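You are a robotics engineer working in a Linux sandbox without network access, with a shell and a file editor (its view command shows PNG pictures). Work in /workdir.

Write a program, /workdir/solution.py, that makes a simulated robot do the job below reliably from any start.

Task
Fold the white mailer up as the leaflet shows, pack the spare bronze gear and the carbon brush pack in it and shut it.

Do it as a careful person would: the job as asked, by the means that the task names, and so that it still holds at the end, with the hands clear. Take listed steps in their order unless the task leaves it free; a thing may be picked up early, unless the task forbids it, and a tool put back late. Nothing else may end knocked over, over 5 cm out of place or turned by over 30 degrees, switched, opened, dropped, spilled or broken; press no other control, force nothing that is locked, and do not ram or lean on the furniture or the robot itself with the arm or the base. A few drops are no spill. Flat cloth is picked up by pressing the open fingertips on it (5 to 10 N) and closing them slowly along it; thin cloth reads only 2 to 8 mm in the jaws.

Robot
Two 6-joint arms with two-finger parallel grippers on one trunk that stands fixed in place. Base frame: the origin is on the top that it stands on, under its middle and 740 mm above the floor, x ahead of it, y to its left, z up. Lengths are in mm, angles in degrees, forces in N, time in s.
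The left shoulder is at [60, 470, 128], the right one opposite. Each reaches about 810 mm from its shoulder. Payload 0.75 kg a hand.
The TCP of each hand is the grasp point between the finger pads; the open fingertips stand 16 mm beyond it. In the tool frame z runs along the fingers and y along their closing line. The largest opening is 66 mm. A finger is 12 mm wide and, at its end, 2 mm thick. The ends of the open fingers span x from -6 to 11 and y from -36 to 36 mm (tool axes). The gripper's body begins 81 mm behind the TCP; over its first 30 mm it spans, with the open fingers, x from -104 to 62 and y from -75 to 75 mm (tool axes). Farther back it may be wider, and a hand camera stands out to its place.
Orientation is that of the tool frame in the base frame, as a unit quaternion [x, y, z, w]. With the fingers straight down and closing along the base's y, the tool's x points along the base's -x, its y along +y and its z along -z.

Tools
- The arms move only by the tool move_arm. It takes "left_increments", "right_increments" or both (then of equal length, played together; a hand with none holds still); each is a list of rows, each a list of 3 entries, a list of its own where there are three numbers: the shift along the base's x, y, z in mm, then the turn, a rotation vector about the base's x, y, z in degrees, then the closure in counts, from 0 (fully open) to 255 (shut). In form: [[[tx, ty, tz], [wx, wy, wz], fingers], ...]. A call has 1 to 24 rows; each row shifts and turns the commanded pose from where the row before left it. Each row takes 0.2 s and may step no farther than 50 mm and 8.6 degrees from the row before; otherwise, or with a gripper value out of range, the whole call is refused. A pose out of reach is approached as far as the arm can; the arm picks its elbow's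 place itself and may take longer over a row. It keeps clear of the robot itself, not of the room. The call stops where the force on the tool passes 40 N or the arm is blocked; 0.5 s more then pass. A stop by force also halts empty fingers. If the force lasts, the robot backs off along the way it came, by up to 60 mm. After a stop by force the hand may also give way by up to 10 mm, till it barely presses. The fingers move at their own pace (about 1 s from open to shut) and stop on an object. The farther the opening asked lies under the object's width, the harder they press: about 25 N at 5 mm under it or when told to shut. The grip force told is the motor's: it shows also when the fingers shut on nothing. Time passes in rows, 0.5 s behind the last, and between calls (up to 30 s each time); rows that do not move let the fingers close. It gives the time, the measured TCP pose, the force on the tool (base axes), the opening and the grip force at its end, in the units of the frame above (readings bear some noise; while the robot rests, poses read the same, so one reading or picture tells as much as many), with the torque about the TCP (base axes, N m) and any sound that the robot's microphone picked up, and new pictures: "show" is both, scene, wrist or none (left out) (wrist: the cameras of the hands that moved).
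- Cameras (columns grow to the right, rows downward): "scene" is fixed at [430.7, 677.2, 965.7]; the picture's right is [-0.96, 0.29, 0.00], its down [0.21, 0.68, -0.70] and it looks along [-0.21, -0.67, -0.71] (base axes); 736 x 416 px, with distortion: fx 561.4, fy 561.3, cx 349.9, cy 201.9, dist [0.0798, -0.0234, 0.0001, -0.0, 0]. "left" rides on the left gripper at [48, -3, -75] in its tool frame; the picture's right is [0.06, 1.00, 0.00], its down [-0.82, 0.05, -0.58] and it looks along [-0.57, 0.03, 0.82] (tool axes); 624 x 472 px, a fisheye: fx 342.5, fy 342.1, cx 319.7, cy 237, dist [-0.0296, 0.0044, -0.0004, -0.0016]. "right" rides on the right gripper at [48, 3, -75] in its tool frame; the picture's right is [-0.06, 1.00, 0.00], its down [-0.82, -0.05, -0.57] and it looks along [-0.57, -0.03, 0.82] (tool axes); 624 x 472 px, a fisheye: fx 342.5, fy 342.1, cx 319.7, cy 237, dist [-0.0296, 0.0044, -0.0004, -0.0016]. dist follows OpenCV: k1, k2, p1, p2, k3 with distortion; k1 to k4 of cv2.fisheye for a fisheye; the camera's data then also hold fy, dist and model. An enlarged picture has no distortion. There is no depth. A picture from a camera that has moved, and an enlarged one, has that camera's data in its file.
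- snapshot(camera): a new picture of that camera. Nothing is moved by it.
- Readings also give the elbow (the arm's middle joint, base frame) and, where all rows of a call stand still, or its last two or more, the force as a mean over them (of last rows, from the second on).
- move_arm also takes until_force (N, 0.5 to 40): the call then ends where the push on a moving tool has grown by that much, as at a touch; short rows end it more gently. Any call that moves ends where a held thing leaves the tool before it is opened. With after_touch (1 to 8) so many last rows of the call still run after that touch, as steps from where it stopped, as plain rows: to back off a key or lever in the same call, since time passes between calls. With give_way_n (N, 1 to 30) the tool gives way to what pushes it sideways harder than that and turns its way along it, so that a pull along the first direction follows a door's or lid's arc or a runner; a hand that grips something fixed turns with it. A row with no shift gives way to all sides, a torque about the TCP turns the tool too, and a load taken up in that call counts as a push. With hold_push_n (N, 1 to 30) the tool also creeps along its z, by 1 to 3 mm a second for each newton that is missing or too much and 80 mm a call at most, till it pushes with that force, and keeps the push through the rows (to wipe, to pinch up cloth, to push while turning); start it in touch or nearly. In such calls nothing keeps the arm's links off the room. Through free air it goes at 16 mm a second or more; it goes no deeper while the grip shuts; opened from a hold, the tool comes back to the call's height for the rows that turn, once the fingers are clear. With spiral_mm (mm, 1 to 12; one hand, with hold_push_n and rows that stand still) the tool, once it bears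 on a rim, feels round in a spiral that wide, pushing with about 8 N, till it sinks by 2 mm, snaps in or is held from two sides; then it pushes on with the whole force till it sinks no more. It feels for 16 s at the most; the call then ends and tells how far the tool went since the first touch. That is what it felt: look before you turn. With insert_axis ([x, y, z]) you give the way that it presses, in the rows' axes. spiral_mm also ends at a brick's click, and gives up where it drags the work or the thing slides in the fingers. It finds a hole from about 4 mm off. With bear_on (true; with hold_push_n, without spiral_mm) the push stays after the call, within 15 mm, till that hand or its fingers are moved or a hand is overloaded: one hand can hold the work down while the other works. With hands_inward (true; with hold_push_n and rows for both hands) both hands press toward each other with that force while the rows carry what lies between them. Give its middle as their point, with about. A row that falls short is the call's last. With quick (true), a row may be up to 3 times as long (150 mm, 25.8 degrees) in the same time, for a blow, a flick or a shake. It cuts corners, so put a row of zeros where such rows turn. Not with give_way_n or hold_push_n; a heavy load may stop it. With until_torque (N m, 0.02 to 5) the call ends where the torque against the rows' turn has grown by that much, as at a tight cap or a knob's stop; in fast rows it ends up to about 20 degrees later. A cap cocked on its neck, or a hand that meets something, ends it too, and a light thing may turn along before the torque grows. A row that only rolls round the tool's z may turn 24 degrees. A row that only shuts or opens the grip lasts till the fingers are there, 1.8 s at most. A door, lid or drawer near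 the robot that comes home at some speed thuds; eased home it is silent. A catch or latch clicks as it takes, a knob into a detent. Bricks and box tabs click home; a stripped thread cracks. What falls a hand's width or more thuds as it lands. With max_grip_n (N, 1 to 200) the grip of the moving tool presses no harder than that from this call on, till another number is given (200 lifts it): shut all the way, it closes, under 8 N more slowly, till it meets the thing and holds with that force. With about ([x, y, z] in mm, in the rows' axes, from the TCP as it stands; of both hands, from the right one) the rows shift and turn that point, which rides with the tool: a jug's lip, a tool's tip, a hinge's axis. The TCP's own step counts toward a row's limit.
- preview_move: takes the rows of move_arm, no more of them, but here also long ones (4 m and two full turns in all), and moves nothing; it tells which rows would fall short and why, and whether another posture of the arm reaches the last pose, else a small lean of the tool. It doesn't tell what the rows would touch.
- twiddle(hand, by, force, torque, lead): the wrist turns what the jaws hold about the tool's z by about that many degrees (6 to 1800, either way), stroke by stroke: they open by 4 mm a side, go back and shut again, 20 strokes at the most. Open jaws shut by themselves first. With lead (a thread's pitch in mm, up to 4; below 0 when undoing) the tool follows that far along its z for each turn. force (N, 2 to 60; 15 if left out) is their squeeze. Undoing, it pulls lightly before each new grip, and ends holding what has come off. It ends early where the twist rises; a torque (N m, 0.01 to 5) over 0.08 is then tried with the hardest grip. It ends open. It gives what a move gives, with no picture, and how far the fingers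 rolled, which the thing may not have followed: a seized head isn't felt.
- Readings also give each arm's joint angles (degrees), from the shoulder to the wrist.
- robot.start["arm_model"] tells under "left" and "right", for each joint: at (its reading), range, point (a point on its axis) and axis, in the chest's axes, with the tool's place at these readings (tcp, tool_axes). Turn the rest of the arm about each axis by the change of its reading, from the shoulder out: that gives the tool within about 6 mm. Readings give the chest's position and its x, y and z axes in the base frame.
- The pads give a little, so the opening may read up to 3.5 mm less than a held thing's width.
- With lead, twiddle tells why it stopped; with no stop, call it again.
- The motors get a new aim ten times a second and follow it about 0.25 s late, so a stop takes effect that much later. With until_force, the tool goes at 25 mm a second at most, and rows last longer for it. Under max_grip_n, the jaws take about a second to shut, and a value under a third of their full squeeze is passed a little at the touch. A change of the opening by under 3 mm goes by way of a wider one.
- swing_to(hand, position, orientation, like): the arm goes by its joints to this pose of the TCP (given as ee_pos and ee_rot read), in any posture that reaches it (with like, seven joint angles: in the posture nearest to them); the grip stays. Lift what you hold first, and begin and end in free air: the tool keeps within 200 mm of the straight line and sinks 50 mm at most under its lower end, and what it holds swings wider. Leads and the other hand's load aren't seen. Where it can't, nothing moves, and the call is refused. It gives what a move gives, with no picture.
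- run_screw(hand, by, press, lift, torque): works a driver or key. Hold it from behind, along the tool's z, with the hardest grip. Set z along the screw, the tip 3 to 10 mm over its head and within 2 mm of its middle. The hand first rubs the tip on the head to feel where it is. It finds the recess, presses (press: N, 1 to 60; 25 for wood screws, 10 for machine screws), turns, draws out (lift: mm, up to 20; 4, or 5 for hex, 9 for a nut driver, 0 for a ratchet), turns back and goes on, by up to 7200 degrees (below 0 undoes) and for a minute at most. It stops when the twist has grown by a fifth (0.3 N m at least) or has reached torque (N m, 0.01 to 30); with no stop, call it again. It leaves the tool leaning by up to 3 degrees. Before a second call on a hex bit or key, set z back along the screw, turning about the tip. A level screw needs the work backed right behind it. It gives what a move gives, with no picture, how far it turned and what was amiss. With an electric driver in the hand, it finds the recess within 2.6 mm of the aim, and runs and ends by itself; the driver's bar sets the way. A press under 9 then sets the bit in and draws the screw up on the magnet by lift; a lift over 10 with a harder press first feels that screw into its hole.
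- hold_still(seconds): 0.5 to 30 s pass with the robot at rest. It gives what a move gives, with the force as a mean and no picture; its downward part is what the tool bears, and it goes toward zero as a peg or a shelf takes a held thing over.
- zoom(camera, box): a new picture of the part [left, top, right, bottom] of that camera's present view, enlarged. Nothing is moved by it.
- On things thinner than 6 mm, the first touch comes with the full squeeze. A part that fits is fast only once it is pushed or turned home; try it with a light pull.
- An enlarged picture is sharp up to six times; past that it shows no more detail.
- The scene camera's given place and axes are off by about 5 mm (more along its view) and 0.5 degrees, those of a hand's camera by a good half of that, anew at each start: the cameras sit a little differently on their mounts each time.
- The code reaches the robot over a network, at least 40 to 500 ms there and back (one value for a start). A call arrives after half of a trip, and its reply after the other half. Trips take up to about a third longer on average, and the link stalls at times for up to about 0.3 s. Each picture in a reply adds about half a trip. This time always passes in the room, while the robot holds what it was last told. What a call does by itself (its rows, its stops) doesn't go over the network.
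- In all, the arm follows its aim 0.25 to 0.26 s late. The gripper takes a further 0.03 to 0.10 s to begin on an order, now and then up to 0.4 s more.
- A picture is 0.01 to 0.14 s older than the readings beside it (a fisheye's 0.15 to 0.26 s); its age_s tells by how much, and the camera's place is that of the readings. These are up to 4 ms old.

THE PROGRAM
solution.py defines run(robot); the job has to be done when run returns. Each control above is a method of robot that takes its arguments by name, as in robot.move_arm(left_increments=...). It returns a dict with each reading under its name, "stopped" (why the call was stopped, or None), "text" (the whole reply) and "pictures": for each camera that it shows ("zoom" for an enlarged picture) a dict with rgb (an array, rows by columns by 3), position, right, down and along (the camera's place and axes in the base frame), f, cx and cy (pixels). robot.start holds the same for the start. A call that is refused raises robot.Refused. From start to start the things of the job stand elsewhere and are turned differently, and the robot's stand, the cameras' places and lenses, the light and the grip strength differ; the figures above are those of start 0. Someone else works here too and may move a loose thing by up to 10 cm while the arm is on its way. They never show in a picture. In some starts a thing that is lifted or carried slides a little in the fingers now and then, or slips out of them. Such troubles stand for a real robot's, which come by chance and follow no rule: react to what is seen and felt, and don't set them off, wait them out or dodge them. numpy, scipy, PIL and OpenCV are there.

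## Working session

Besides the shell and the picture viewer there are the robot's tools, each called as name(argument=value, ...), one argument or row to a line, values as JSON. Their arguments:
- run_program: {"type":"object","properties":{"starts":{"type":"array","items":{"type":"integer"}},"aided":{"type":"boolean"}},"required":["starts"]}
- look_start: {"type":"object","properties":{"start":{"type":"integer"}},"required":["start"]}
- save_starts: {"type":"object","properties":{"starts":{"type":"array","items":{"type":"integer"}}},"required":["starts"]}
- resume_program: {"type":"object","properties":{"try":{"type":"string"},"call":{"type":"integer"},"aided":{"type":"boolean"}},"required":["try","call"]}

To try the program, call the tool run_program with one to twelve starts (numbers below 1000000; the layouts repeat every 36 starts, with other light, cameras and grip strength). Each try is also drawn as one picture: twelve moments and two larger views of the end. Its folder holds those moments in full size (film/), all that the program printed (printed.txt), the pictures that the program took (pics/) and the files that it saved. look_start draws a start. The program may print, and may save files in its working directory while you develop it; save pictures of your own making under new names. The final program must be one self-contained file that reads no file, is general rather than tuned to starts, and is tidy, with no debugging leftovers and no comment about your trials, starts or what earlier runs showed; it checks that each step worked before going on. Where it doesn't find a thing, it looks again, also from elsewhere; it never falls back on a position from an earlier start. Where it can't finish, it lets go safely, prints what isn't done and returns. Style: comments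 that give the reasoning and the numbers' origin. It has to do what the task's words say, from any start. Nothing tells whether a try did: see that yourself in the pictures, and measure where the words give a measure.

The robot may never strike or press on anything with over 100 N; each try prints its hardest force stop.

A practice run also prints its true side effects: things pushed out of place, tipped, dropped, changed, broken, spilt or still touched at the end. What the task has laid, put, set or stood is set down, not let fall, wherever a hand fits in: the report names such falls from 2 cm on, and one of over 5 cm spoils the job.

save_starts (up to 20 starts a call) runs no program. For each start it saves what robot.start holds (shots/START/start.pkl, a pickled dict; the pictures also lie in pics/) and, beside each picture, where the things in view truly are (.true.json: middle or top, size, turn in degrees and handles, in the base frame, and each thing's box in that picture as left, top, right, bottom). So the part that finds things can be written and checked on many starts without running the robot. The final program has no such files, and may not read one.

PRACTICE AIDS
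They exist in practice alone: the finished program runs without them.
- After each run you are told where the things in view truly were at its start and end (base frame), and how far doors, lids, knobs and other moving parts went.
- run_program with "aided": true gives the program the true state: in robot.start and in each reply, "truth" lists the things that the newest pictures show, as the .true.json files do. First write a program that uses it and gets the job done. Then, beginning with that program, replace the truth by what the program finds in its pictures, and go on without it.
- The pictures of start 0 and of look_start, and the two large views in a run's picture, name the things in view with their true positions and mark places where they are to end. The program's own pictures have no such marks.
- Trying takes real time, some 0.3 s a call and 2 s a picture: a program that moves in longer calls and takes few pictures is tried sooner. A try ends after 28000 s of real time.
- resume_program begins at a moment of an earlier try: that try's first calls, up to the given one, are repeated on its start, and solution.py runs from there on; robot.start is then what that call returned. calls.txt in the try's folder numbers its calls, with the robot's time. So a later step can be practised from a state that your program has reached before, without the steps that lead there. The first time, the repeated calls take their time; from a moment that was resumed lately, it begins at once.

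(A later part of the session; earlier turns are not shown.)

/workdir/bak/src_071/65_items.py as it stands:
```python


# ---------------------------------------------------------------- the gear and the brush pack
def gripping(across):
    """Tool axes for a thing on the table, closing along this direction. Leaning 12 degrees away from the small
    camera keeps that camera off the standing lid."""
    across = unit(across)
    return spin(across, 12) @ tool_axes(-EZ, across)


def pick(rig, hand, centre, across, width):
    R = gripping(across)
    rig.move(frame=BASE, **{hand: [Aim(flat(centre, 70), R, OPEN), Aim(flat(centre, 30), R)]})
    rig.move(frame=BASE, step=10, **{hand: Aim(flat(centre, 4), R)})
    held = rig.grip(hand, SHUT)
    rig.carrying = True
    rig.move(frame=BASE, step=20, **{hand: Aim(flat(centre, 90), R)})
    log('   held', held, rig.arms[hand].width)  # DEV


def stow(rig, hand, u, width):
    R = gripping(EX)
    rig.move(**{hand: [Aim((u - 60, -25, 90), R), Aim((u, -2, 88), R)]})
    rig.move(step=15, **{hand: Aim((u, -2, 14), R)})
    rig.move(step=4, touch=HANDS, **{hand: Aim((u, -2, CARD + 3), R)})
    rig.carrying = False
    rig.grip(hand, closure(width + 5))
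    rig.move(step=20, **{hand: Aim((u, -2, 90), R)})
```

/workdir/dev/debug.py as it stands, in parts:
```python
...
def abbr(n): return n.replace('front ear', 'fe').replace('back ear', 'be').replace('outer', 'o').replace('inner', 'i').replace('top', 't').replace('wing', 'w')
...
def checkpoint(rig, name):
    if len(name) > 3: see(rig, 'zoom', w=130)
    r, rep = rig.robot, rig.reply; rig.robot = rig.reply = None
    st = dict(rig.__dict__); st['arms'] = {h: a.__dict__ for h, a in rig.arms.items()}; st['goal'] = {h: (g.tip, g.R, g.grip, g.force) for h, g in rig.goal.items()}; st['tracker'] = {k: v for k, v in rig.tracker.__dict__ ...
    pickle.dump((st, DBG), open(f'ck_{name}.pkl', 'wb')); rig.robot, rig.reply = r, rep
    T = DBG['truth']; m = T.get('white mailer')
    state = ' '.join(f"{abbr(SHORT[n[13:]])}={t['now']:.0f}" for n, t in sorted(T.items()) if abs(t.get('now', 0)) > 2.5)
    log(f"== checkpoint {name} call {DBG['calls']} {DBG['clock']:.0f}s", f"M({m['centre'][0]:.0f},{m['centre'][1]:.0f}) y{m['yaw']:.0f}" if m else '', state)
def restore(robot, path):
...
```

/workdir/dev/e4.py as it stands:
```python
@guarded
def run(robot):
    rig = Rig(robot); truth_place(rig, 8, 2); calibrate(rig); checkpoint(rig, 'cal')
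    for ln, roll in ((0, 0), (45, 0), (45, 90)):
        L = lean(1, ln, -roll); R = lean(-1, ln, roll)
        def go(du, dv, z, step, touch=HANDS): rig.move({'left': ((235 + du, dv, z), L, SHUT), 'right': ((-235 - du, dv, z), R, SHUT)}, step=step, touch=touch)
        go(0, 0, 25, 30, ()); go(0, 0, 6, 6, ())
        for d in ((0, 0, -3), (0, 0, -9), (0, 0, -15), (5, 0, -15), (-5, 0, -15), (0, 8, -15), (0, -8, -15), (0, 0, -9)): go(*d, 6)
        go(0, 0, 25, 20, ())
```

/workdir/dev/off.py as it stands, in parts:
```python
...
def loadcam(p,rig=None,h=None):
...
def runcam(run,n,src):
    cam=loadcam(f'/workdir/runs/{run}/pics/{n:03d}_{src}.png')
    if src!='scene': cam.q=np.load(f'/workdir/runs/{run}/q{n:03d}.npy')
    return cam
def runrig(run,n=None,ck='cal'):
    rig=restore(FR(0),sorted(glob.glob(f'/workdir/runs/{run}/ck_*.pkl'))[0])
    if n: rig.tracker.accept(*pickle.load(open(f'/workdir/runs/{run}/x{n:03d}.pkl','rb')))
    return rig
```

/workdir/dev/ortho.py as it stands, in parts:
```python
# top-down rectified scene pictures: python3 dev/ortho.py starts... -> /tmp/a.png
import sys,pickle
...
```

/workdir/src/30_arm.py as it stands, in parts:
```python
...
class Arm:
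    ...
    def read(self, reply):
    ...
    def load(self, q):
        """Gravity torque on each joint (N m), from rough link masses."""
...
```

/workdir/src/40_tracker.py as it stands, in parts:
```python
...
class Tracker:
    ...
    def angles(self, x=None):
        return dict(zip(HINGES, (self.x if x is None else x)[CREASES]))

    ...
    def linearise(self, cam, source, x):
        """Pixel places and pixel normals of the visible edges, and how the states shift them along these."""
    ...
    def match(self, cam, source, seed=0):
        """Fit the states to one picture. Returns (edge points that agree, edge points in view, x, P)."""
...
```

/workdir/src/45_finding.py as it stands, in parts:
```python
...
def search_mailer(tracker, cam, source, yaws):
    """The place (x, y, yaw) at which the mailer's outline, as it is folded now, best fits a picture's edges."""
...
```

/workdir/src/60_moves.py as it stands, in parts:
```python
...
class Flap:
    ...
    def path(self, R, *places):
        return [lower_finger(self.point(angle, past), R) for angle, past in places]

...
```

```bash
cd /workdir; cat src/40_tracker.py src/65_items.py; ls runs/074_start74 | grep -v '^m' | head -40; ls runs/074_start74/pics | head -12
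```

```text
# ---------------------------------------------------------------- seeing
# One Kalman filter holds the mailer's place (x, y, yaw), its creases, both arms' calibration and the
# scene camera's error. Every picture is matched against the mailer's cut edges.
PLACE = slice(0, 3)
CREASES = slice(3, 3 + len(HINGES))
ARM_STATE = {'left': slice(19, 35), 'right': slice(35, 51)}
SCENE_STATE = slice(51, 57)
STATES = 57
BRIGHT, PLAIN, FAINT = range(3)


def finger_rim():
    """Points and directions along three edges of each open finger, as its own camera sees them (tool frame)."""
    edges = np.array([[(15.3, 47.3, -14.9), (8.85, 35.3, 15.1)], [(8.85, 32.8, 15.1), (-.6, 32.8, 15.1)],
                      [(-.6, 32.8, 15.1), (-10.7, 35.4, -14.9)]])
    t = np.linspace(.12, .88, 8)[:, None]
    points = [(a + t * (b - a)) * [1, s, 1] for s in (1, -1) for a, b in edges]
    ways = [np.tile(s * unit(b - a) * [1, s, 1], (len(t), 1)) for s in (1, -1) for a, b in edges]
    return np.vstack(points), np.vstack(ways)


RIM, RIM_WAY = finger_rim()


class Tracker:
    def __init__(self, arms):
        self.arms = arms
        self.x = np.zeros(STATES)
        spread = np.zeros(STATES)
        for hand in HANDS:
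            self.x[ARM_STATE[hand]], spread[ARM_STATE[hand]] = ARM_MEAN, ARM_SPREAD
        spread[SCENE_STATE] = np.r_[[6.0] * 3, np.radians([0.5] * 3)]
        self.P = np.diag(spread ** 2)
        self.loosen(CREASES, 1e-3)

    def loosen(self, index, spread):
        """Forget what is known of some states, down to this spread."""
        index = np.arange(STATES)[index]
        self.P[index, :] = self.P[:, index] = 0
        self.P[index, index] = np.square(spread)

    def put(self, x, y, yaw, mm, degrees):
        self.x[PLACE] = x, y, yaw
        self.loosen(PLACE, [mm, mm, np.radians(degrees)])

    def may_have_slid(self, mm, degrees):
        self.P[PLACE, PLACE] += np.diag(np.square([mm, mm, np.radians(degrees)]))

    def expect(self, spread, **angles):
        for name, angle in angles.items():
            i = CREASES.start + HINGES.index(name)
            self.x[i] = angle
            self.loosen([i], spread)

    def frame(self, x=None):
        x = self.x if x is None else x
        return turn(EZ, x[2]), np.array([x[0], x[1], 0.0])

    def angles(self, x=None):
        return dict(zip(HINGES, (self.x if x is None else x)[CREASES]))

    def camera_pose(self, cam, source, x=None):
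        """True pose of a picture's camera; states beyond the filter's own are this picture's joint play."""
        x = self.x if x is None else x
        if source == 'scene':
            return cam.p + x[SCENE_STATE][:3], exp_rot(x[SCENE_STATE][3:]) @ cam.R
        arm, c = self.arms[source], x[ARM_STATE[source]]
        play = x[STATES:] if len(x) > STATES else 0.0
        p0, R0 = arm.forward(cam.q)[:2]
        p, R = arm.forward(cam.q + arm.error(cam.q, c) + play)[:2]
        return p + R @ (R0.T @ (cam.p - p0) + c[10:13]), R @ exp_rot(c[13:]) @ R0.T @ cam.R

    def camera_twists(self, cam, source, x):
        """Shift (about the origin) and turn of the camera for a unit change of each state."""
        out = np.zeros((len(x), 6))
        p = self.camera_pose(cam, source, x)[0]
        if source == 'scene':
            mount, first = np.eye(3), SCENE_STATE.start
        else:
            arm, first = self.arms[source], ARM_STATE[source].start
            _, mount, _, axes, points = arm.forward(cam.q + arm.error(cam.q, x[ARM_STATE[source]]))
            joints = np.c_[np.cross(points, axes), axes]
            out[first:first + 6] = out[STATES:] = joints
            out[first + 6:first + 10] = (joints * arm.load(cam.q)[:, None])[1:5]
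            first += 10
        out[first:first + 3, :3] = mount.T
        out[first + 3:first + 6] = np.c_[np.cross(p, mount.T), mount.T]
        return out

    def edges(self, x, eye):
        """The cut edges and folded outlines seen from a point: places, tangents, outward normals, state Jacobians,
        and their kinds. Card that lies flat is BRIGHT against anything; standing, it may be in the shade but is still
        PLAIN to see; in front of other card it may be FAINT."""
        M, origin = self.frame(x)
        poses = {n: (M @ R, M @ t + origin) for n, (R, t) in panel_poses(self.angles(x)).items()}
        parts, names = [], list(poses)
        for i, (name, (R, t)) in enumerate(poses.items()):
            e = CUT_EDGES[name]
            height = CARD if (R.T @ (eye - t))[2] > CARD / 2 else 0.0       # of the face toward the camera
            at, normal = np.c_[e[:, :2], np.full(len(e), height)] @ R.T + t, e[:, 2:] @ R[:, :2].T
            ray = (eye - at) / np.linalg.norm(eye - at, axis=1, keepdims=True)
            part = np.c_[at, normal, np.cross(normal, R[:, 2]), np.full((len(e), 2), i), (ray * normal).sum(1) > .3]
            parts.append(part[np.abs(ray @ R[:, 2]) > 0.15])
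            if name != 'floor':
                # A crease is an outline where both its panels lie to the same side of the line of sight.
                parent, (at, into), axis = PANELS[name][0], CREASE_LINES[name], R @ PANELS[name][2]
                at = at @ R.T + t
                side = np.cross(axis, eye - at)
                side /= np.linalg.norm(side, axis=1, keepdims=True)
                a, b = side @ R @ into, -side @ poses[parent][0] @ into
                normal = -np.sign(a + b)[:, None] * side
                part = np.c_[at + CARD / 2 * normal, normal, np.tile([*axis, i, names.index(parent), 0], (len(at), 1))]
                parts.append(part[a * b > 0.02])
        points, normals, tangents, owners, cut = np.split(np.vstack(parts), [3, 6, 9, 11], axis=1)
        ray, owner = eye - points, owners[:, 0]
        seen, backed = np.ones(len(points), bool), np.zeros(len(points), bool)
        for i, (name, (R, t)) in enumerate(poses.items()):
            local, to_eye = (points - t) @ R, ray @ R
            along = (CARD / 2 - local[:, 2]) / np.where(np.abs(to_eye[:, 2]) < 1e-6, 1e-6, to_eye[:, 2])
            hit = (owners != i).all(1) & (sample(*panel_mask(name, local[:, :2] + along[:, None] * to_eye[:, :2])) > 0)
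            seen &= ~(hit & (along > 0) & (along < 1))
            backed |= hit & (along <= 0)
        J = np.zeros((len(points), 3, CREASES.stop))
        J[:, 0, 0] = J[:, 1, 1] = 1
        J[:, :, 2] = np.cross(EZ, points - origin)
        for i, name in enumerate(PANELS):
            while name != 'floor':
                parent, at, axis = PANELS[name][:3]
                R, t = poses[name]
                J[owner == i, :, CREASES.start + HINGES.index(name)] = np.radians(
                    np.cross(R @ axis, points[owner == i] - R @ at - t))
                name = parent
        level = np.array([R[2, 2] > 0.8 for R, _ in poses.values()])[owner.astype(int)]
        kinds = np.where(backed & (cut[:, 0] == 0), FAINT, np.where(level, BRIGHT, PLAIN))
        return points[seen], tangents[seen], normals[seen], J[seen], kinds[seen]

    def linearise(self, cam, source, x):
        """Pixel places and pixel normals of the visible edges, and how the states shift them along these."""
        pose = self.camera_pose(cam, source, x)
        points, tangents, normals, J, kinds = self.edges(x, pose[0])
        px = cam.project(points, pose)
        D = np.stack([cam.project(points + .1 * e, pose) - px for e in np.eye(3)], -1) / .1
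        across = np.einsum('nij,nj->ni', D, tangents)[:, ::-1] * [1, -1]
        across /= np.linalg.norm(across, axis=1, keepdims=True) + 1e-9
        g = np.einsum('ni,nij->nj', across, D)
        sense = np.sign((g * normals).sum(1))[:, None]
        across, g = across * sense, g * sense
        H = -np.c_[g, np.cross(points, g)] @ self.camera_twists(cam, source, x).T
        H[:, :CREASES.stop] = np.einsum('nj,njk->nk', g, J)
        inside = (px > 0).all(1) & (px < cam.rgb.shape[1::-1]).all(1) & ((points - pose[0]) @ pose[1][:, 2] > 15)
        return px[inside], across[inside], H[inside], kinds[inside]

    def match(self, cam, source, seed=0):
        """Fit the states to one picture. Returns (edge points that agree, edge points in view, x, P)."""
        light, clear = edge_images(cam.rgb)
        x0, P0 = self.x, self.P
        if source != 'scene':
            x0 = np.r_[x0, np.zeros(6)]
            P0 = np.block([[P0, np.zeros((STATES, 6))], [np.zeros((6, STATES)), np.diag(JOINT_PLAY ** 2)]])
        values, vectors = np.linalg.eigh(P0 / np.outer(*[np.sqrt(np.diag(P0))] * 2))
        root = np.sqrt(np.diag(P0))[:, None] * vectors * np.sqrt(np.maximum(values, 0))
        # y is the change of the states in units of their spread, so its prior is the unit normal.
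        y, rng = np.zeros(len(x0)), np.random.default_rng(seed)
        px, across, H, kinds = self.linearise(cam, source, x0)
        if len(px) < 15:
            return 0, 0, self.x, self.P
        reach = 2.5 * np.percentile(np.linalg.norm(H @ root, axis=1), 90)
        while reach > 8:
            # Too unsure for nearest-edge matching: try many likely states against the blurred picture.
            G = H @ root
            _, size, modes = np.linalg.svd(G, full_matrices=False)
            size = size[:8] / np.sqrt(len(px))
            tries = rng.normal(size=(2500, len(size))) * np.minimum(1.2, reach / 2.5 / size) @ modes[:len(size)]
            tries[0] = 0
            s = np.arange(-int(2 * reach), int(2 * reach) + 1.0)
            gain = step_profiles(cv2.GaussianBlur(light, (0, 0), reach / 14), clear, px, across, kinds, s, reach / 8)
            shift = np.clip(np.rint(tries @ G.T - s[0]), 0, len(s) - 1).astype(int)
            score = np.clip(gain, -.1, .3)[np.arange(len(px)), shift].sum(1) - .3 * ((y + tries) ** 2).sum(1)
            y = y + tries[np.argmax(score)]
            px, across, H, kinds = self.linearise(cam, source, x0 + root @ y)
            if len(px) < 15:
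                return 0, 0, self.x, self.P
            reach *= 0.55
        for reach in (8, 6, 4, 3, 2):
            s = np.arange(-reach - 1, reach + 1.1, .5)
            gain = step_profiles(light, clear, px, across, kinds, s, .5) * np.exp(-.5 * (s / reach) ** 2)
            k, i = gain[:, 1:-1].argmax(1) + 1, np.arange(len(px))
            a, b, c = gain[i, k - 1], gain[i, k], gain[i, k + 1]
            offset = s[k] + .25 * np.clip((a - c) / (a - 2 * b + c - 1e-9), -2, 2)
            in_view = sample(clear, px) > .9
            found = in_view & (b > .04)
            G, r, step = (H @ root)[found], offset[found], np.zeros(len(y))
            for _ in range(6):
                # Neighbouring points err together, so each counts as good to 1.5 px only.
                w = 1 / (1 + ((r - G @ step) / (.15 * reach + .2)) ** 2) / 1.5 ** 2
                A = G.T @ (G * w[:, None]) + np.eye(len(y))
                step = np.linalg.solve(A, G.T @ (w * r) - y)
            y = y + step
            fits = np.abs(r - G @ step) < 1
            agree, expected = int(fits.sum()), int((in_view & (kinds != FAINT)).sum() + (fits & (kinds[found] == FAINT)).sum())
            if reach > 2:
                px, across, H, kinds = self.linearise(cam, source, x0 + root @ y)
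                if len(px) < 15:
                    return 0, 0, self.x, self.P
        P = root @ np.linalg.solve(A, root.T)
        return agree, expected, (x0 + root @ y)[:STATES], P[:STATES, :STATES]

    def see_fingers(self, cam, hand):
        """The open fingers' outline shows how the camera truly sits on the hand."""
        p, R = self.arms[hand].forward(cam.q)[:2]
        pose = R.T @ (cam.p - p), R.T @ cam.R
        light = np.log(cv2.GaussianBlur(cam.rgb.max(2).astype(np.float32), (0, 0), .8) + 15)
        across = (cam.project(RIM + .1 * RIM_WAY, pose) - cam.project(RIM, pose))[:, ::-1] * [1, -1]
        across /= np.linalg.norm(across, axis=1, keepdims=True)
        shift = np.zeros(3)
        for count, mm, half in ((9, 1.0, 3.0), (4, .25, 1.5), (4, .08, 1.0)):
            tries = shift + mm * (np.indices([2 * count + 1] * 3).reshape(3, -1).T - count)
            px = cam.project(RIM - tries[:, None], pose)
            score = np.clip(sample(light, px - half * across) - sample(light, px + half * across), -.3, .8).mean(1)
            shift = tries[score.argmax()]
        if score.max() < 0.25:
            return False
        H = np.zeros((3, STATES))
        H[:, ARM_STATE[hand].stop - 6:ARM_STATE[hand].stop] = np.c_[np.eye(3), -skew(TIP - pose[0])]
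        gain = self.P @ H.T @ np.linalg.inv(H @ self.P @ H.T + 0.3 ** 2 * np.eye(3))
        self.accept(self.x + gain @ (shift - H @ self.x), self.P - gain @ H @ self.P)
        log(hand, 'fingers', shift, score.max())  # DEV
        return True

    def state(self):
        return self.x.copy(), self.P.copy()

    def accept(self, x, P):
        self.x, self.P = x.copy(), (P + P.T) / 2 + 1e-12 * np.eye(STATES)
        for hand in HANDS:
            self.arms[hand].calibration = x[ARM_STATE[hand]]

    def update(self, cam, source, share=0.6):
        """Take a picture in if enough of the edges in view agree with it."""
        agree, in_view, x, P = max((self.match(cam, source, seed) for seed in range(2)), key=lambda m: m[0])
        good = agree >= max(15, share * in_view)
        if good:
            self.accept(x, P)
        debug_match(self, cam, source, agree, in_view, good, x)  # DEV
        return good


MASK_ORIGIN = np.array([-215.0, -115.0])    # a corner beyond the flat blank; the masks have 1 px per mm
MASKS = {}
for _name, _panel in PANELS.items():
    MASKS[_name] = cv2.fillPoly(np.zeros((376, 431), np.uint8), [np.rint(_panel[3] - MASK_ORIGIN).astype(np.int32)], 1)


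def panel_mask(name, points):
    return MASKS[name], points - MASK_ORIGIN


def edge_images(rgb):
    """The weakest colour channel (only white card is bright in it) with the strongest, and where the black robot isn't."""
    light = rgb.min(2).astype(np.float32)
    dark = (rgb.max(2) < 0.3 * np.percentile(light, 97)).astype(np.uint8)
    dark = cv2.dilate(cv2.morphologyEx(dark, cv2.MORPH_OPEN, np.ones((9, 9))), np.ones((7, 7)))
    clear = np.zeros_like(light)
    clear[3:-3, 3:-3] = 1 - dark[3:-3, 3:-3]
    return np.log(cv2.GaussianBlur(np.dstack([light, rgb.max(2)]), (0, 0), 0.7) + 20), clear


def step_profiles(light, clear, px, across, kinds, s, half):
    """How much of an edge the picture shows at offsets s along each edge point's normal."""
    inner = px[:, None] + (s - half)[None, :, None] * across[:, None]
    outer = px[:, None] + (s + half)[None, :, None] * across[:, None]
    step = sample(light, inner) - sample(light, outer)
    return np.where(kinds[:, None] == BRIGHT, step[..., 0], np.abs(step).max(-1)) * sample(clear, inner) * sample(clear, outer)


# ---------------------------------------------------------------- the gear and the brush pack
# The hand's outermost points, from the fingertips' middle: cameras, rail, fingers, wrist (tool axes).
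HAND_POINTS = np.array([(62, 0, -85), (-110, 0, -110), (0, 76, -87), (0, -76, -87), (0, 55, -45), (0, -55, -45),
                        (0, 38, -5), (0, -38, -5), (0, 0, -200)], float)
GRIP_HEIGHT, CARRY_HEIGHT = 6.0, 32.0       # of the fingertips; carried low, a part that slips has no way to fall
PARKING = ((250, -335), (165, -320), (255, -425), (60, -300), (-10, -300))      # beside the work, before the right arm


def gripping(across):
    """Tool axes for a thing on the table, closing along this direction. Leaning 12 degrees away from the small
    camera keeps that camera off the standing lid."""
    across = unit(across)
    return spin(across, 12) @ tool_axes(-EZ, across)


def mailer_points(tracker, x=None):
    M, origin = tracker.frame(x)
    return np.vstack([np.c_[CUT_EDGES[name][::3, :2], np.zeros(len(CUT_EDGES[name][::3]))] @ (M @ R).T + M @ t + origin
                      for name, (R, t) in panel_poses(tracker.angles(x)).items()])


def room(rig, part, tip, R):
    """How far the open right hand stays from the mast, the leaflet, its own arm's foot, the mailer and the other part."""
    p = tip + HAND_POINTS @ R.T
    card = mailer_points(rig.tracker)
    gaps = [np.hypot(p[:, 0], p[:, 1]) - np.where(p[:, 2] < 110, 50, 30),
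            np.maximum(p[:, 0] + 45 + .4 * p[:, 2], np.abs(p[:, 1]) - 260),
            np.linalg.norm((p - rig.arms['right'].points[0])[:, :2], axis=1) - 75,
            np.linalg.norm(p[:, None] - card[card[:, 2] > 10], axis=2).ravel()]
    gaps += [np.linalg.norm(p - flat(place, 8), axis=1) - 28 for name, place in rig.places.items() if name != part.name]
    return np.concatenate(gaps).min()


def heading(rig, aim):
    """The way the right hand's camera points, counted from the way to its shoulder; the wrist can't pass 175."""
    to_shoulder = rig.arms['right'].points[0] - aim.tip
    return np.angle((aim.R[:2, 0] @ [1, 1j]) / (to_shoulder[:2] @ [1, 1j]))


def travel(rig, aim, step=30.0):
    """Take the upright right hand to an aim of the base frame, turning the way round that its wrist allows."""
    now, middle = rig.goal['right'], rig.goal['right'].toward(aim, .5)
    middle.R = turn(EZ, (heading(rig, now) + heading(rig, aim)) / 2 - heading(rig, middle)) @ middle.R
    rig.move(step, frame=BASE, right=[middle, aim])


def best_grip(rig, part, tip, ways):
    """Of these closing directions, the tool axes with the most room and the least twist of the wrist."""
    def merit(R):
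        twist = abs(np.degrees(heading(rig, Aim(tip, R))))
        if twist > 150 or rig.arms['right'].posture(tip, R, 1) is None:
            return -1e3
        return min(room(rig, part, tip, R), 25) - twist / 30
    return max((gripping(compass(way)) for way in ways), key=merit)


def seek(rig, part):
    """Look for a part from above, from more than one place: the fingers hide some of each view."""
    rig.places.pop(part.name, None)
    lift(rig, 235, 'right')
    for x, y in ((220, 265), (130, 220), (290, 330), (290, 120)):
        travel(rig, overlooking('right', x, y))
        note_parts(rig, rig.picture('right'), 'right')
        if part.name in rig.places:
            return
    note_parts(rig, rig.picture('scene'), 'scene')
    if part.name not in rig.places:
        raise Trouble(f'the {part.name} is not to be seen')


def pick(rig, part, lengthwise=False):
    """Take a part up. It is looked at again from just above, as someone may have moved it meanwhile."""
    for _ in range(8):
        if part.name not in rig.places:
            seek(rig, part)
        place = rig.places.pop(part.name)
        tip, yaw, width = flat(place, GRIP_HEIGHT), np.degrees(place[2]), part.width
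        R = best_grip(rig, part, tip, (yaw + 90, yaw - 90) if part is PACK else range(0, 360, 20))
        if part is PACK and lengthwise and room(rig, part, tip, R) < 8:
            R, width = best_grip(rig, part, tip, (yaw, yaw + 180)), 51
        travel(rig, Aim(flat(place, 75), R, OPEN))
        note_parts(rig, rig.picture('right'), 'right')
        seen = rig.places.get(part.name)
        if seen is None or np.linalg.norm((seen - place)[:2]) > 15 or abs(np.sin(seen[2] - place[2])) > .3:
            continue
        R = turn(EZ, np.arctan(np.tan(seen[2] - place[2]))) @ R
        rig.move(frame=BASE, right=Aim(flat(seen, 32), R))
        del rig.places[part.name]
        rig.move(frame=BASE, step=8, right=Aim(flat(seen, GRIP_HEIGHT), R))
        if abs(rig.grip('right', SHUT) - width) < 6:
            rig.carrying = width
            rig.move(frame=BASE, step=12, right=Aim(flat(seen, CARRY_HEIGHT), R))
            return
        rig.grip('right', OPEN)
        lift(rig, 75, 'right')
    raise Trouble(f'the {part.name} could not be picked up')


def holds(rig):
    return abs(rig.arms['right'].width - rig.carrying) < 8


def set_down(rig, part, height, opening):
    """Lower what the right hand carries until it stands on something at this height, and let go."""
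    if not holds(rig):
        raise Trouble(f'the {part.name} has slipped out of the fingers')
    goal = rig.goal['right']
    rig.move(frame=BASE, step=15, right=Aim(flat(goal.tip, height + GRIP_HEIGHT + 10), goal.R))
    rig.move(frame=BASE, step=4, touch=HANDS, right=Aim(flat(goal.tip, height + GRIP_HEIGHT - 1), goal.R))
    rig.carrying = False
    rig.grip('right', closure(opening))


def clear_away(rig, places):
    """Put the parts aside that lie where the blank will pass, on its way through these places (x, y, yaw)."""
    x, swept = rig.tracker.x.copy(), []
    for a, b in zip([x[PLACE].copy()] + places, places):
        for t in np.linspace(0, 1, 6):
            x[PLACE] = a + t * (np.array(b) - a)
            swept.append(mailer_points(rig.tracker, x)[:, :2])

    def in_the_way(place):          # 30 mm for the part, 40 for a slanting finger; the hand must later turn clear of the lid
        return np.linalg.norm(np.vstack(swept) - place[:2], axis=1).min() < 70 or place[1] > -260

    rig.move(frame=BASE, left=overlooking('left'), right=overlooking('right'))
    note_parts(rig, rig.picture('right'), 'right')
    for part in PARTS:
        if part.name not in rig.places:
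            seek(rig, part)
    for part in PARTS * 3:
        if part.name not in rig.places:
            seek(rig, part)
        if not in_the_way(rig.places[part.name]):
            continue
        pick(rig, part, lengthwise=True)
        spot = next(np.array(p, float) for p in PARKING if not in_the_way(p)
                    and all(np.linalg.norm(other[:2] - p) > 80 for other in rig.places.values()))
        R = best_grip(rig, part, flat(spot, GRIP_HEIGHT), range(0, 360, 20))
        travel(rig, Aim(flat(spot, CARRY_HEIGHT), R), 22)
        yaw = (np.arctan2(R[1, 1], R[0, 1]) + np.pi / 2 * (rig.carrying < 44)) * (part is PACK)
        set_down(rig, part, 0, 66)
        rig.places[part.name] = np.array([*spot, yaw])
        lift(rig, 75, 'right')


def in_box(rig, part):
    if part.name not in rig.places:
        return False
    M, origin = rig.tracker.frame()
    return np.all(np.abs(M.T @ (flat(rig.places[part.name]) - origin)) < (70, 45, 1))


def pack(rig, part):
    """Set a part down in its half of the box."""
    R, beside = gripping(EX), (-235, -25)
    rig.move(left=Aim((215, -20, 95), leaning('left', 25, 0, 45)), right=Aim(flat(beside, 100), R))
    pick(rig, part)
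    travel(rig, Aim(flat(beside, CARRY_HEIGHT), R).moved(*rig.tracker.frame()), 22)
    rig.move(step=22, right=[Aim(point, R) for point in ((-170, -25, 60), (-125, -25, 92), (-60, -25, 92), (part.berth, -2, 90))])
    set_down(rig, part, CARD, part.width + 9)
    lift(rig, 92, 'right')


def look_for_parts(rig, doubts=()):
    """See what lies in the box, from just above it."""
    rig.move(right=Aim((0, -25, 100), gripping(EX), OPEN))
    note_parts(rig, rig.picture('right'), 'right')
    rig.move(right=Aim((-150, -25, 100), gripping(EX)))
    rig.tracker.may_have_slid(2, 1)
    look_in(rig, doubts)
calls.txt
ck_B.pkl
ck_F.pkl
ck_back_wall.pkl
ck_bu.pkl
ck_bv.pkl
ck_bw.pkl
ck_front_wall.pkl
ck_gr.pkl
ck_hr.pkl
ck_left_ears.pkl
ck_making_room.pkl
ck_or.pkl
ck_pr.pkl
ck_right_ears.pkl
film
film.png
log.txt
pics
printed.txt
q006.npy
q007.npy
q010.npy
q011.npy
q014.npy
q015.npy
q018.npy
q019.npy
q022.npy
q023.npy
q026.npy
q030.npy
q033.npy
q036.npy
q048.npy
q060.npy
q061.npy
q070.npy
q071.npy
q078.npy
000_left.json
000_left.png
000_right.json
000_right.png
000_scene.json
000_scene.png
003_scene.json
003_scene.png
007_left.json
007_left.png
008_right.json
008_right.png
```

```bash
cd /workdir; head -12 runs/074_start74/calls.txt | cut -c1-150; ls runs/074_start74/pics | grep png | head -30 | tr '\n' ' '; echo; ls runs/074_start74/ | grep -E '^(q|x)' | tr '\n' ' '; cat /tmp/e4.py; cat dev/common.py | head -40; cat dev/build.py
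```

```text
1 2.7 s move_arm
2 4.1 s hold_still
3 4.4 s snapshot
4 10.3 s move_arm
5 11.8 s hold_still
6 12.0 s snapshot
7 12.8 s snapshot
8 16.7 s move_arm
9 18.1 s hold_still
10 18.4 s snapshot
11 18.9 s snapshot
12 24.4 s move_arm
000_left.png 000_right.png 000_scene.png 003_scene.png 007_left.png 008_right.png 012_left.png 013_right.png 017_left.png 018_right.png 022_left.png 023_right.png 027_left.png 028_right.png 032_right.png 037_right.png 040_right.png 044_right.png 059_right.png 074_left.png 075_right.png 076_scene.png 077_zoom.png 085_left.png 086_right.png 095_left.png 096_right.png 104_right.png 114_right.png 124_right.png 
q006.npy q007.npy q010.npy q011.npy q014.npy q015.npy q018.npy q019.npy q022.npy q023.npy q026.npy q030.npy q033.npy q036.npy q048.npy q060.npy q061.npy q070.npy q071.npy q078.npy q079.npy q086.npy q094.npy q102.npy q110.npy q118.npy q126.npy q136.npy q137.npy q145.npy q153.npy q161.npy q169.npy q177.npy q185.npy q195.npy q196.npy q204.npy q205.npy q212.npy q220.npy q228.npy q238.npy q239.npy q247.npy q248.npy q255.npy q256.npy q262.npy q270.npy q278.npy q298.npy q307.npy q308.npy q316.npy q317.npy q332.npy q333.npy q349.npy q350.npy q357.npy q365.npy q395.npy q396.npy x061.pkl x071.pkl x079.pkl x086.pkl x094.pkl x102.pkl x110.pkl x118.pkl x126.pkl x137.pkl x145.pkl x153.pkl x161.pkl x169.pkl x177.pkl x185.pkl x196.pkl x205.pkl x212.pkl x220.pkl x228.pkl x239.pkl x248.pkl x256.pkl x262.pkl x270.pkl x278.pkl x308.pkl x317.pkl x333.pkl x350.pkl x357.pkl x365.pkl x396.pkl exec(open('/workdir/dev/off.py').read())
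import re,time
log=lambda *a:None
for run in ('074_start74','074_start75','074_start82','074_start87'):
    L=open(f'/workdir/runs/{run}/log.txt').read()
    xs=sorted(int(f[-7:-4]) for f in glob.glob(f'/workdir/runs/{run}/x*.pkl'))
    xs=[n for n in xs if os.path.exists(f'/workdir/runs/{run}/pics/{n-1:03d}_left.png') and os.path.exists(f'/workdir/runs/{run}/pics/{n:03d}_right.png')]
    for n in xs[-5:]:
        rig=runrig(run,n); o=[]; t=time.time()
        for src,k in (('left',n-1),('right',n)):
            a,b,x,P=rig.tracker.match(runcam(run,k,src),src); o.append(f'{a}/{b}')
        old=re.findall(rf'#{n} match \w+ (\d+/\d+)',L)
        pl=search_mailer(rig.tracker,runcam(run,n,'right'),'right',rig.tracker.x[2]+np.radians(np.arange(-45,46,3)))
        print(run[4:],n,o,old,np.round((np.array(pl)-rig.tracker.x[:3])*[1,1,57.3]),round(time.time()-t,1))
def now(n): return DBG['truth'].get('white mailer ' + n, {'now': None})['now']
def A(n): return now(n) or 0
def sync(rig, spread=2):
    rig.tracker.expect(spread, **{SHORT[n[13:]]: t['now'] for n, t in DBG['truth'].items() if 'now' in t and n[13:] in SHORT})
import sys,glob,re
# build.py <exp.py> : dev build.   build.py final : strips '# DEV' lines
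src=''.join(open(f).read() for f in sorted(glob.glob('/workdir/src/*.py')))
if sys.argv[1]=='final':
    src=''.join(l for l in src.splitlines(True) if not l.rstrip().endswith('# DEV'))
else:
    src+=open('/workdir/dev/debug.py').read()+open('/workdir/dev/common.py').read()+'\n'+open(sys.argv[1]).read()
open('/workdir/solution.py','w').write(src); compile(src,'s','exec')
```

```bash
cd /workdir; python3 - <<'E'
s=open('dev/off.py').read()
s=s.replace("""    cam=loadcam(f'/workdir/runs/{run}/pics/{n:03d}_{src}.png')
    if src!='scene': cam.q=np.load(f'/workdir/runs/{run}/q{n:03d}.npy')
    return cam""","""    cam=loadcam(runpics(run)[n]); cam.q=np.load(f'/workdir/runs/{run}/q{n:03d}.npy')
    return cam
def runpics(run):
    qs=sorted(int(os.path.basename(f)[1:-4]) for f in glob.glob(f'/workdir/runs/{run}/q*.npy'))
    ps=sorted((f for f in glob.glob(f'/workdir/runs/{run}/pics/*.png') if f.endswith(('left.png','right.png')) and '/000_' not in f),key=lambda f:int(os.path.basename(f).split('_')[0]))
    return dict(zip(qs,ps))""")
open('dev/off.py','w').write(s)
E
cat > /tmp/e4.py <<'E'
exec(open('/workdir/dev/off.py').read())
import re,time
log=lambda *a:None
for run in sorted(os.path.basename(d) for d in glob.glob('/workdir/runs/074_*')):
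    L=open(f'/workdir/runs/{run}/log.txt').read(); P=runpics(run)
    xs=sorted(int(os.path.basename(f)[1:-4]) for f in glob.glob(f'/workdir/runs/{run}/x*.pkl'))
    xs=[n for n in xs if P.get(n-1,'').endswith('left.png') and P.get(n,'').endswith('right.png')]
    for n in xs[-3:]:
        rig=runrig(run,n); o=[]; t=time.time()
        for src,k in (('left',n-1),('right',n)):
            a,b,x,_=rig.tracker.match(runcam(run,k,src),src); o.append(f'{a}/{b}')
        old=re.findall(rf'#{n} match \w+ (\d+/\d+)',L)
        pl=search_mailer(rig.tracker,runcam(run,n,'right'),'right',rig.tracker.x[2]+np.radians(np.arange(-45,46,3)))
        print(run[4:],n,o,old[:2],np.round((np.array(pl)-rig.tracker.x[:3])*[1,1,57.3]),round(time.time()-t,1))
E
python3 /tmp/e4.py 2>&1 | tail -32
```

```text
start73 185 ['261/269', '268/268'] ['261/269', '268/268'] [1. 3. 0.] 1.4
start73 244 ['261/262', '267/267'] ['261/262', '267/267'] [-2.  3.  0.] 1.1
start73 303 ['262/268', '231/232'] ['262/268', '232/232'] [-3.  5.  0.] 0.9
start74 333 ['164/172', '179/220'] ['162/177', '180/220'] [2. 2. 0.] 1.1
start74 350 ['167/197', '170/213'] ['177/207', '168/215'] [-1. -2.  0.] 1.1
start74 396 ['110/177', '74/141'] ['98/190', '86/161'] [214. 144. -39.] 1.0
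start75 229 ['171/214', '175/215'] ['169/226', '174/211'] [ 1. -1.  0.] 1.7
start75 275 ['66/158', '25/165'] ['144/197', '84/168'] [246. 189. -33.] 1.8
start75 295 ['91/176', '95/187'] ['76/185', '87/184'] [213. 177. -45.] 1.5
start76 194 ['267/267', '267/275'] ['267/267', '267/275'] [-1. -1.  0.] 1.2
start76 252 ['266/266', '270/278'] ['266/266', '270/278'] [-1.  2.  0.] 1.2
start76 311 ['265/265', '269/272'] ['265/265', '269/272'] [-3.  2.  0.] 1.2
start78 297 ['79/150', '50/142'] ['161/190', '59/97'] [265. 306. -30.] 1.8
start78 317 ['63/183', '46/121'] ['85/170', '56/112'] [254. 259. -45.] 1.8
start78 345 ['155/198', '70/103'] ['180/227', '64/101'] [266. 284. -30.] 1.9
start79 164 ['236/237', '246/248'] ['234/237', '247/248'] [-2.  1.  0.] 1.6
start79 173 ['235/237', '244/247'] ['234/236', '243/246'] [-4.  2.  0.] 1.6
start79 217 ['38/234', '13/252'] ['24/178', '27/205'] [ -48. -108.    0.] 1.7
start82 400 ['78/169', '40/180'] ['146/198', '71/113'] [243. 248. -42.] 1.7
start82 421 ['137/183', '103/144'] ['118/185', '102/141'] [246. 167. -39.] 1.6
start82 464 ['51/198', '37/91'] ['67/154', '57/134'] [234. 226. -42.] 1.7
start83 473 ['159/211', '116/151'] ['158/211', '104/148'] [279. 298. -33.] 1.6
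start83 530 ['176/222', '118/151'] ['147/200', '100/141'] [206. 114. -45.] 1.6
start83 587 ['177/214', '119/151'] ['151/229', '114/165'] [209. 130. -45.] 1.7
start86 252 ['218/226', '213/222'] ['219/226', '215/223'] [-8. -0.  0.] 1.7
start86 260 ['240/250', '233/247'] ['241/250', '235/248'] [-1. -2.  0.] 1.7
start86 304 ['41/230', '19/235'] ['22/184', '28/177'] [ -53. -119.    0.] 1.5
start87 467 ['198/236', '84/116'] ['156/224', '58/109'] [255. 281. -42.] 1.7
start87 524 ['169/209', '77/119'] ['171/215', '71/114'] [232. 246. -42.] 1.7
start87 581 ['172/209', '78/121'] ['173/218', '65/151'] [259. 296. -42.] 1.7
```

```bash
cd /workdir; cat > /tmp/e5.py <<'E'
exec(open('/workdir/dev/off.py').read())
import re,time
log=lambda *a:None
def ov(rig,cam,src,x):
    im=cam.rgb[:,:,::-1].copy(); px,_,_,k=rig.tracker.linearise(cam,src,np.r_[x,np.zeros(6)])
    for p,kk in zip(px,k): cv2.circle(im,(int(p[0]*16),int(p[1]*16)),18,[(0,0,255),(0,255,0),(255,0,0)][kk],-1,cv2.LINE_AA,4)
    return im
ims=[]
for run,n in (('074_start75',275),('074_start78',297),('074_start82',400)):
    L=open(f'/workdir/runs/{run}/log.txt').read()
    print(*[l[:230] for l in L.split('\n') if l.startswith(f'#{n} match')],sep='\n')
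    rig=runrig(run,n)
    print({abbr(k):int(v) for k,v in rig.tracker.angles().items() if abs(v)>2}, rig.tracker.x[:3]*[1,1,57.3])
    i=L.find('== checkpoint',L.find(f'#{n} match')); print(L[i:i+200].split('\n')[0])
    ims.append(np.hstack([ov(rig,runcam(run,k,src),src,rig.tracker.x) for src,k in (('left',n-1),('right',n))]))
cv2.imwrite('/tmp/a.png',cv2.resize(np.vstack(ims),None,fx=.8,fy=.8,interpolation=cv2.INTER_AREA))
E
python3 /tmp/e5.py
```

```text
#275 match left 144/197 ok (211.0,14.7) y91.1 sd[1.2 1. ] front=69~1 back=74~1 lid=93~0 fe+=81~1 be+=119~7 w+=59~2 fe-=20~7 be-=100~7 o-=45~7 t-=60~7 i-=10~7 w-=-20~7 | 
#275 match right 84/168 BAD (212.3,14.0) y91.5 sd[1.2 1. ] front=70~1 back=73~1 lid=94~0 fe+=82~1 be+=119~7 w+=58~2 fe-=22~7 be-=99~7 o-=49~7 t-=57~7 i-=7~7 w-=-20~7 | 
{'front': 87, 'back': 87, 'fe+': 91, 'be+': 89, 'w+': 67, 'fe-': 90, 'be-': 87, 'o-': 6, 't-': -8, 'i-': 23} [210.1   3.1  89.3]
== checkpoint right_side_wall call 276 540s M(209,14) y93 back=67 front=70 be-=89 fe-=101 i-=-12 w-=12 o-=49 t-=75 be+=82 fe+=80
#297 match left 161/190 ok (225.8,41.4) y93.2 sd[1.1 1. ] front=73~0 back=81~1 fe+=90~1 be+=69~1 w+=20~7 fe-=40~7 be-=20~7 o-=120~2 t-=78~6 i-=91~6 w-=80~7 | 
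#297 match right 59/97 ok (226.1,41.1) y93.2 sd[0.9 0.9] front=73~0 back=80~1 lid=-9~2 fe+=90~1 be+=69~1 w+=20~7 fe-=40~7 be-=20~7 o-=120~2 t-=78~5 i-=91~5 w-=81~6 | 
{'front': 90, 'back': 90, 'fe+': 81, 'be+': 75, 'w+': 20, 'fe-': 40, 'be-': 19, 'o-': 92, 't-': 83, 'i-': 97, 'w-': 80} [223.3  25.9  91.9]
== checkpoint right_side_wall call 298 605s M(224,43) y93 back=79 front=73 be-=87 fe-=89 i-=-26 w-=11 o-=50 t-=57 be+=68 fe+=89
#400 match left 146/198 ok (217.9,13.1) y90.8 sd[1.2 1. ] front=65~1 back=80~1 lid=8~4 fe+=75~1 be+=84~1 w+=-16~4 fe-=121~7 be-=40~7 o-=45~7 t-=60~7 i-=10~7 | 
#400 match right 71/113 ok (217.8,13.3) y90.6 sd[0.8 0.9] front=64~1 back=81~1 lid=7~3 fe+=75~1 be+=84~1 w+=-15~3 fe-=121~7 be-=42~3 o-=48~1 t-=59~4 i-=8~5 w-=-4~2 | 
{'front': 87, 'back': 86, 'lid': 3, 'fe+': 89, 'be+': 84, 'w+': -20, 'fe-': 90, 'be-': 88, 'o-': 5, 't-': 2, 'i-': 16} [216.5   4.   89.7]
== checkpoint right_side_wall call 401 713s M(224,14) y91 back=77 front=65 be-=96 fe-=98 i-=-13 w-=12 o-=50 t-=74 be+=80 fe+=74
```

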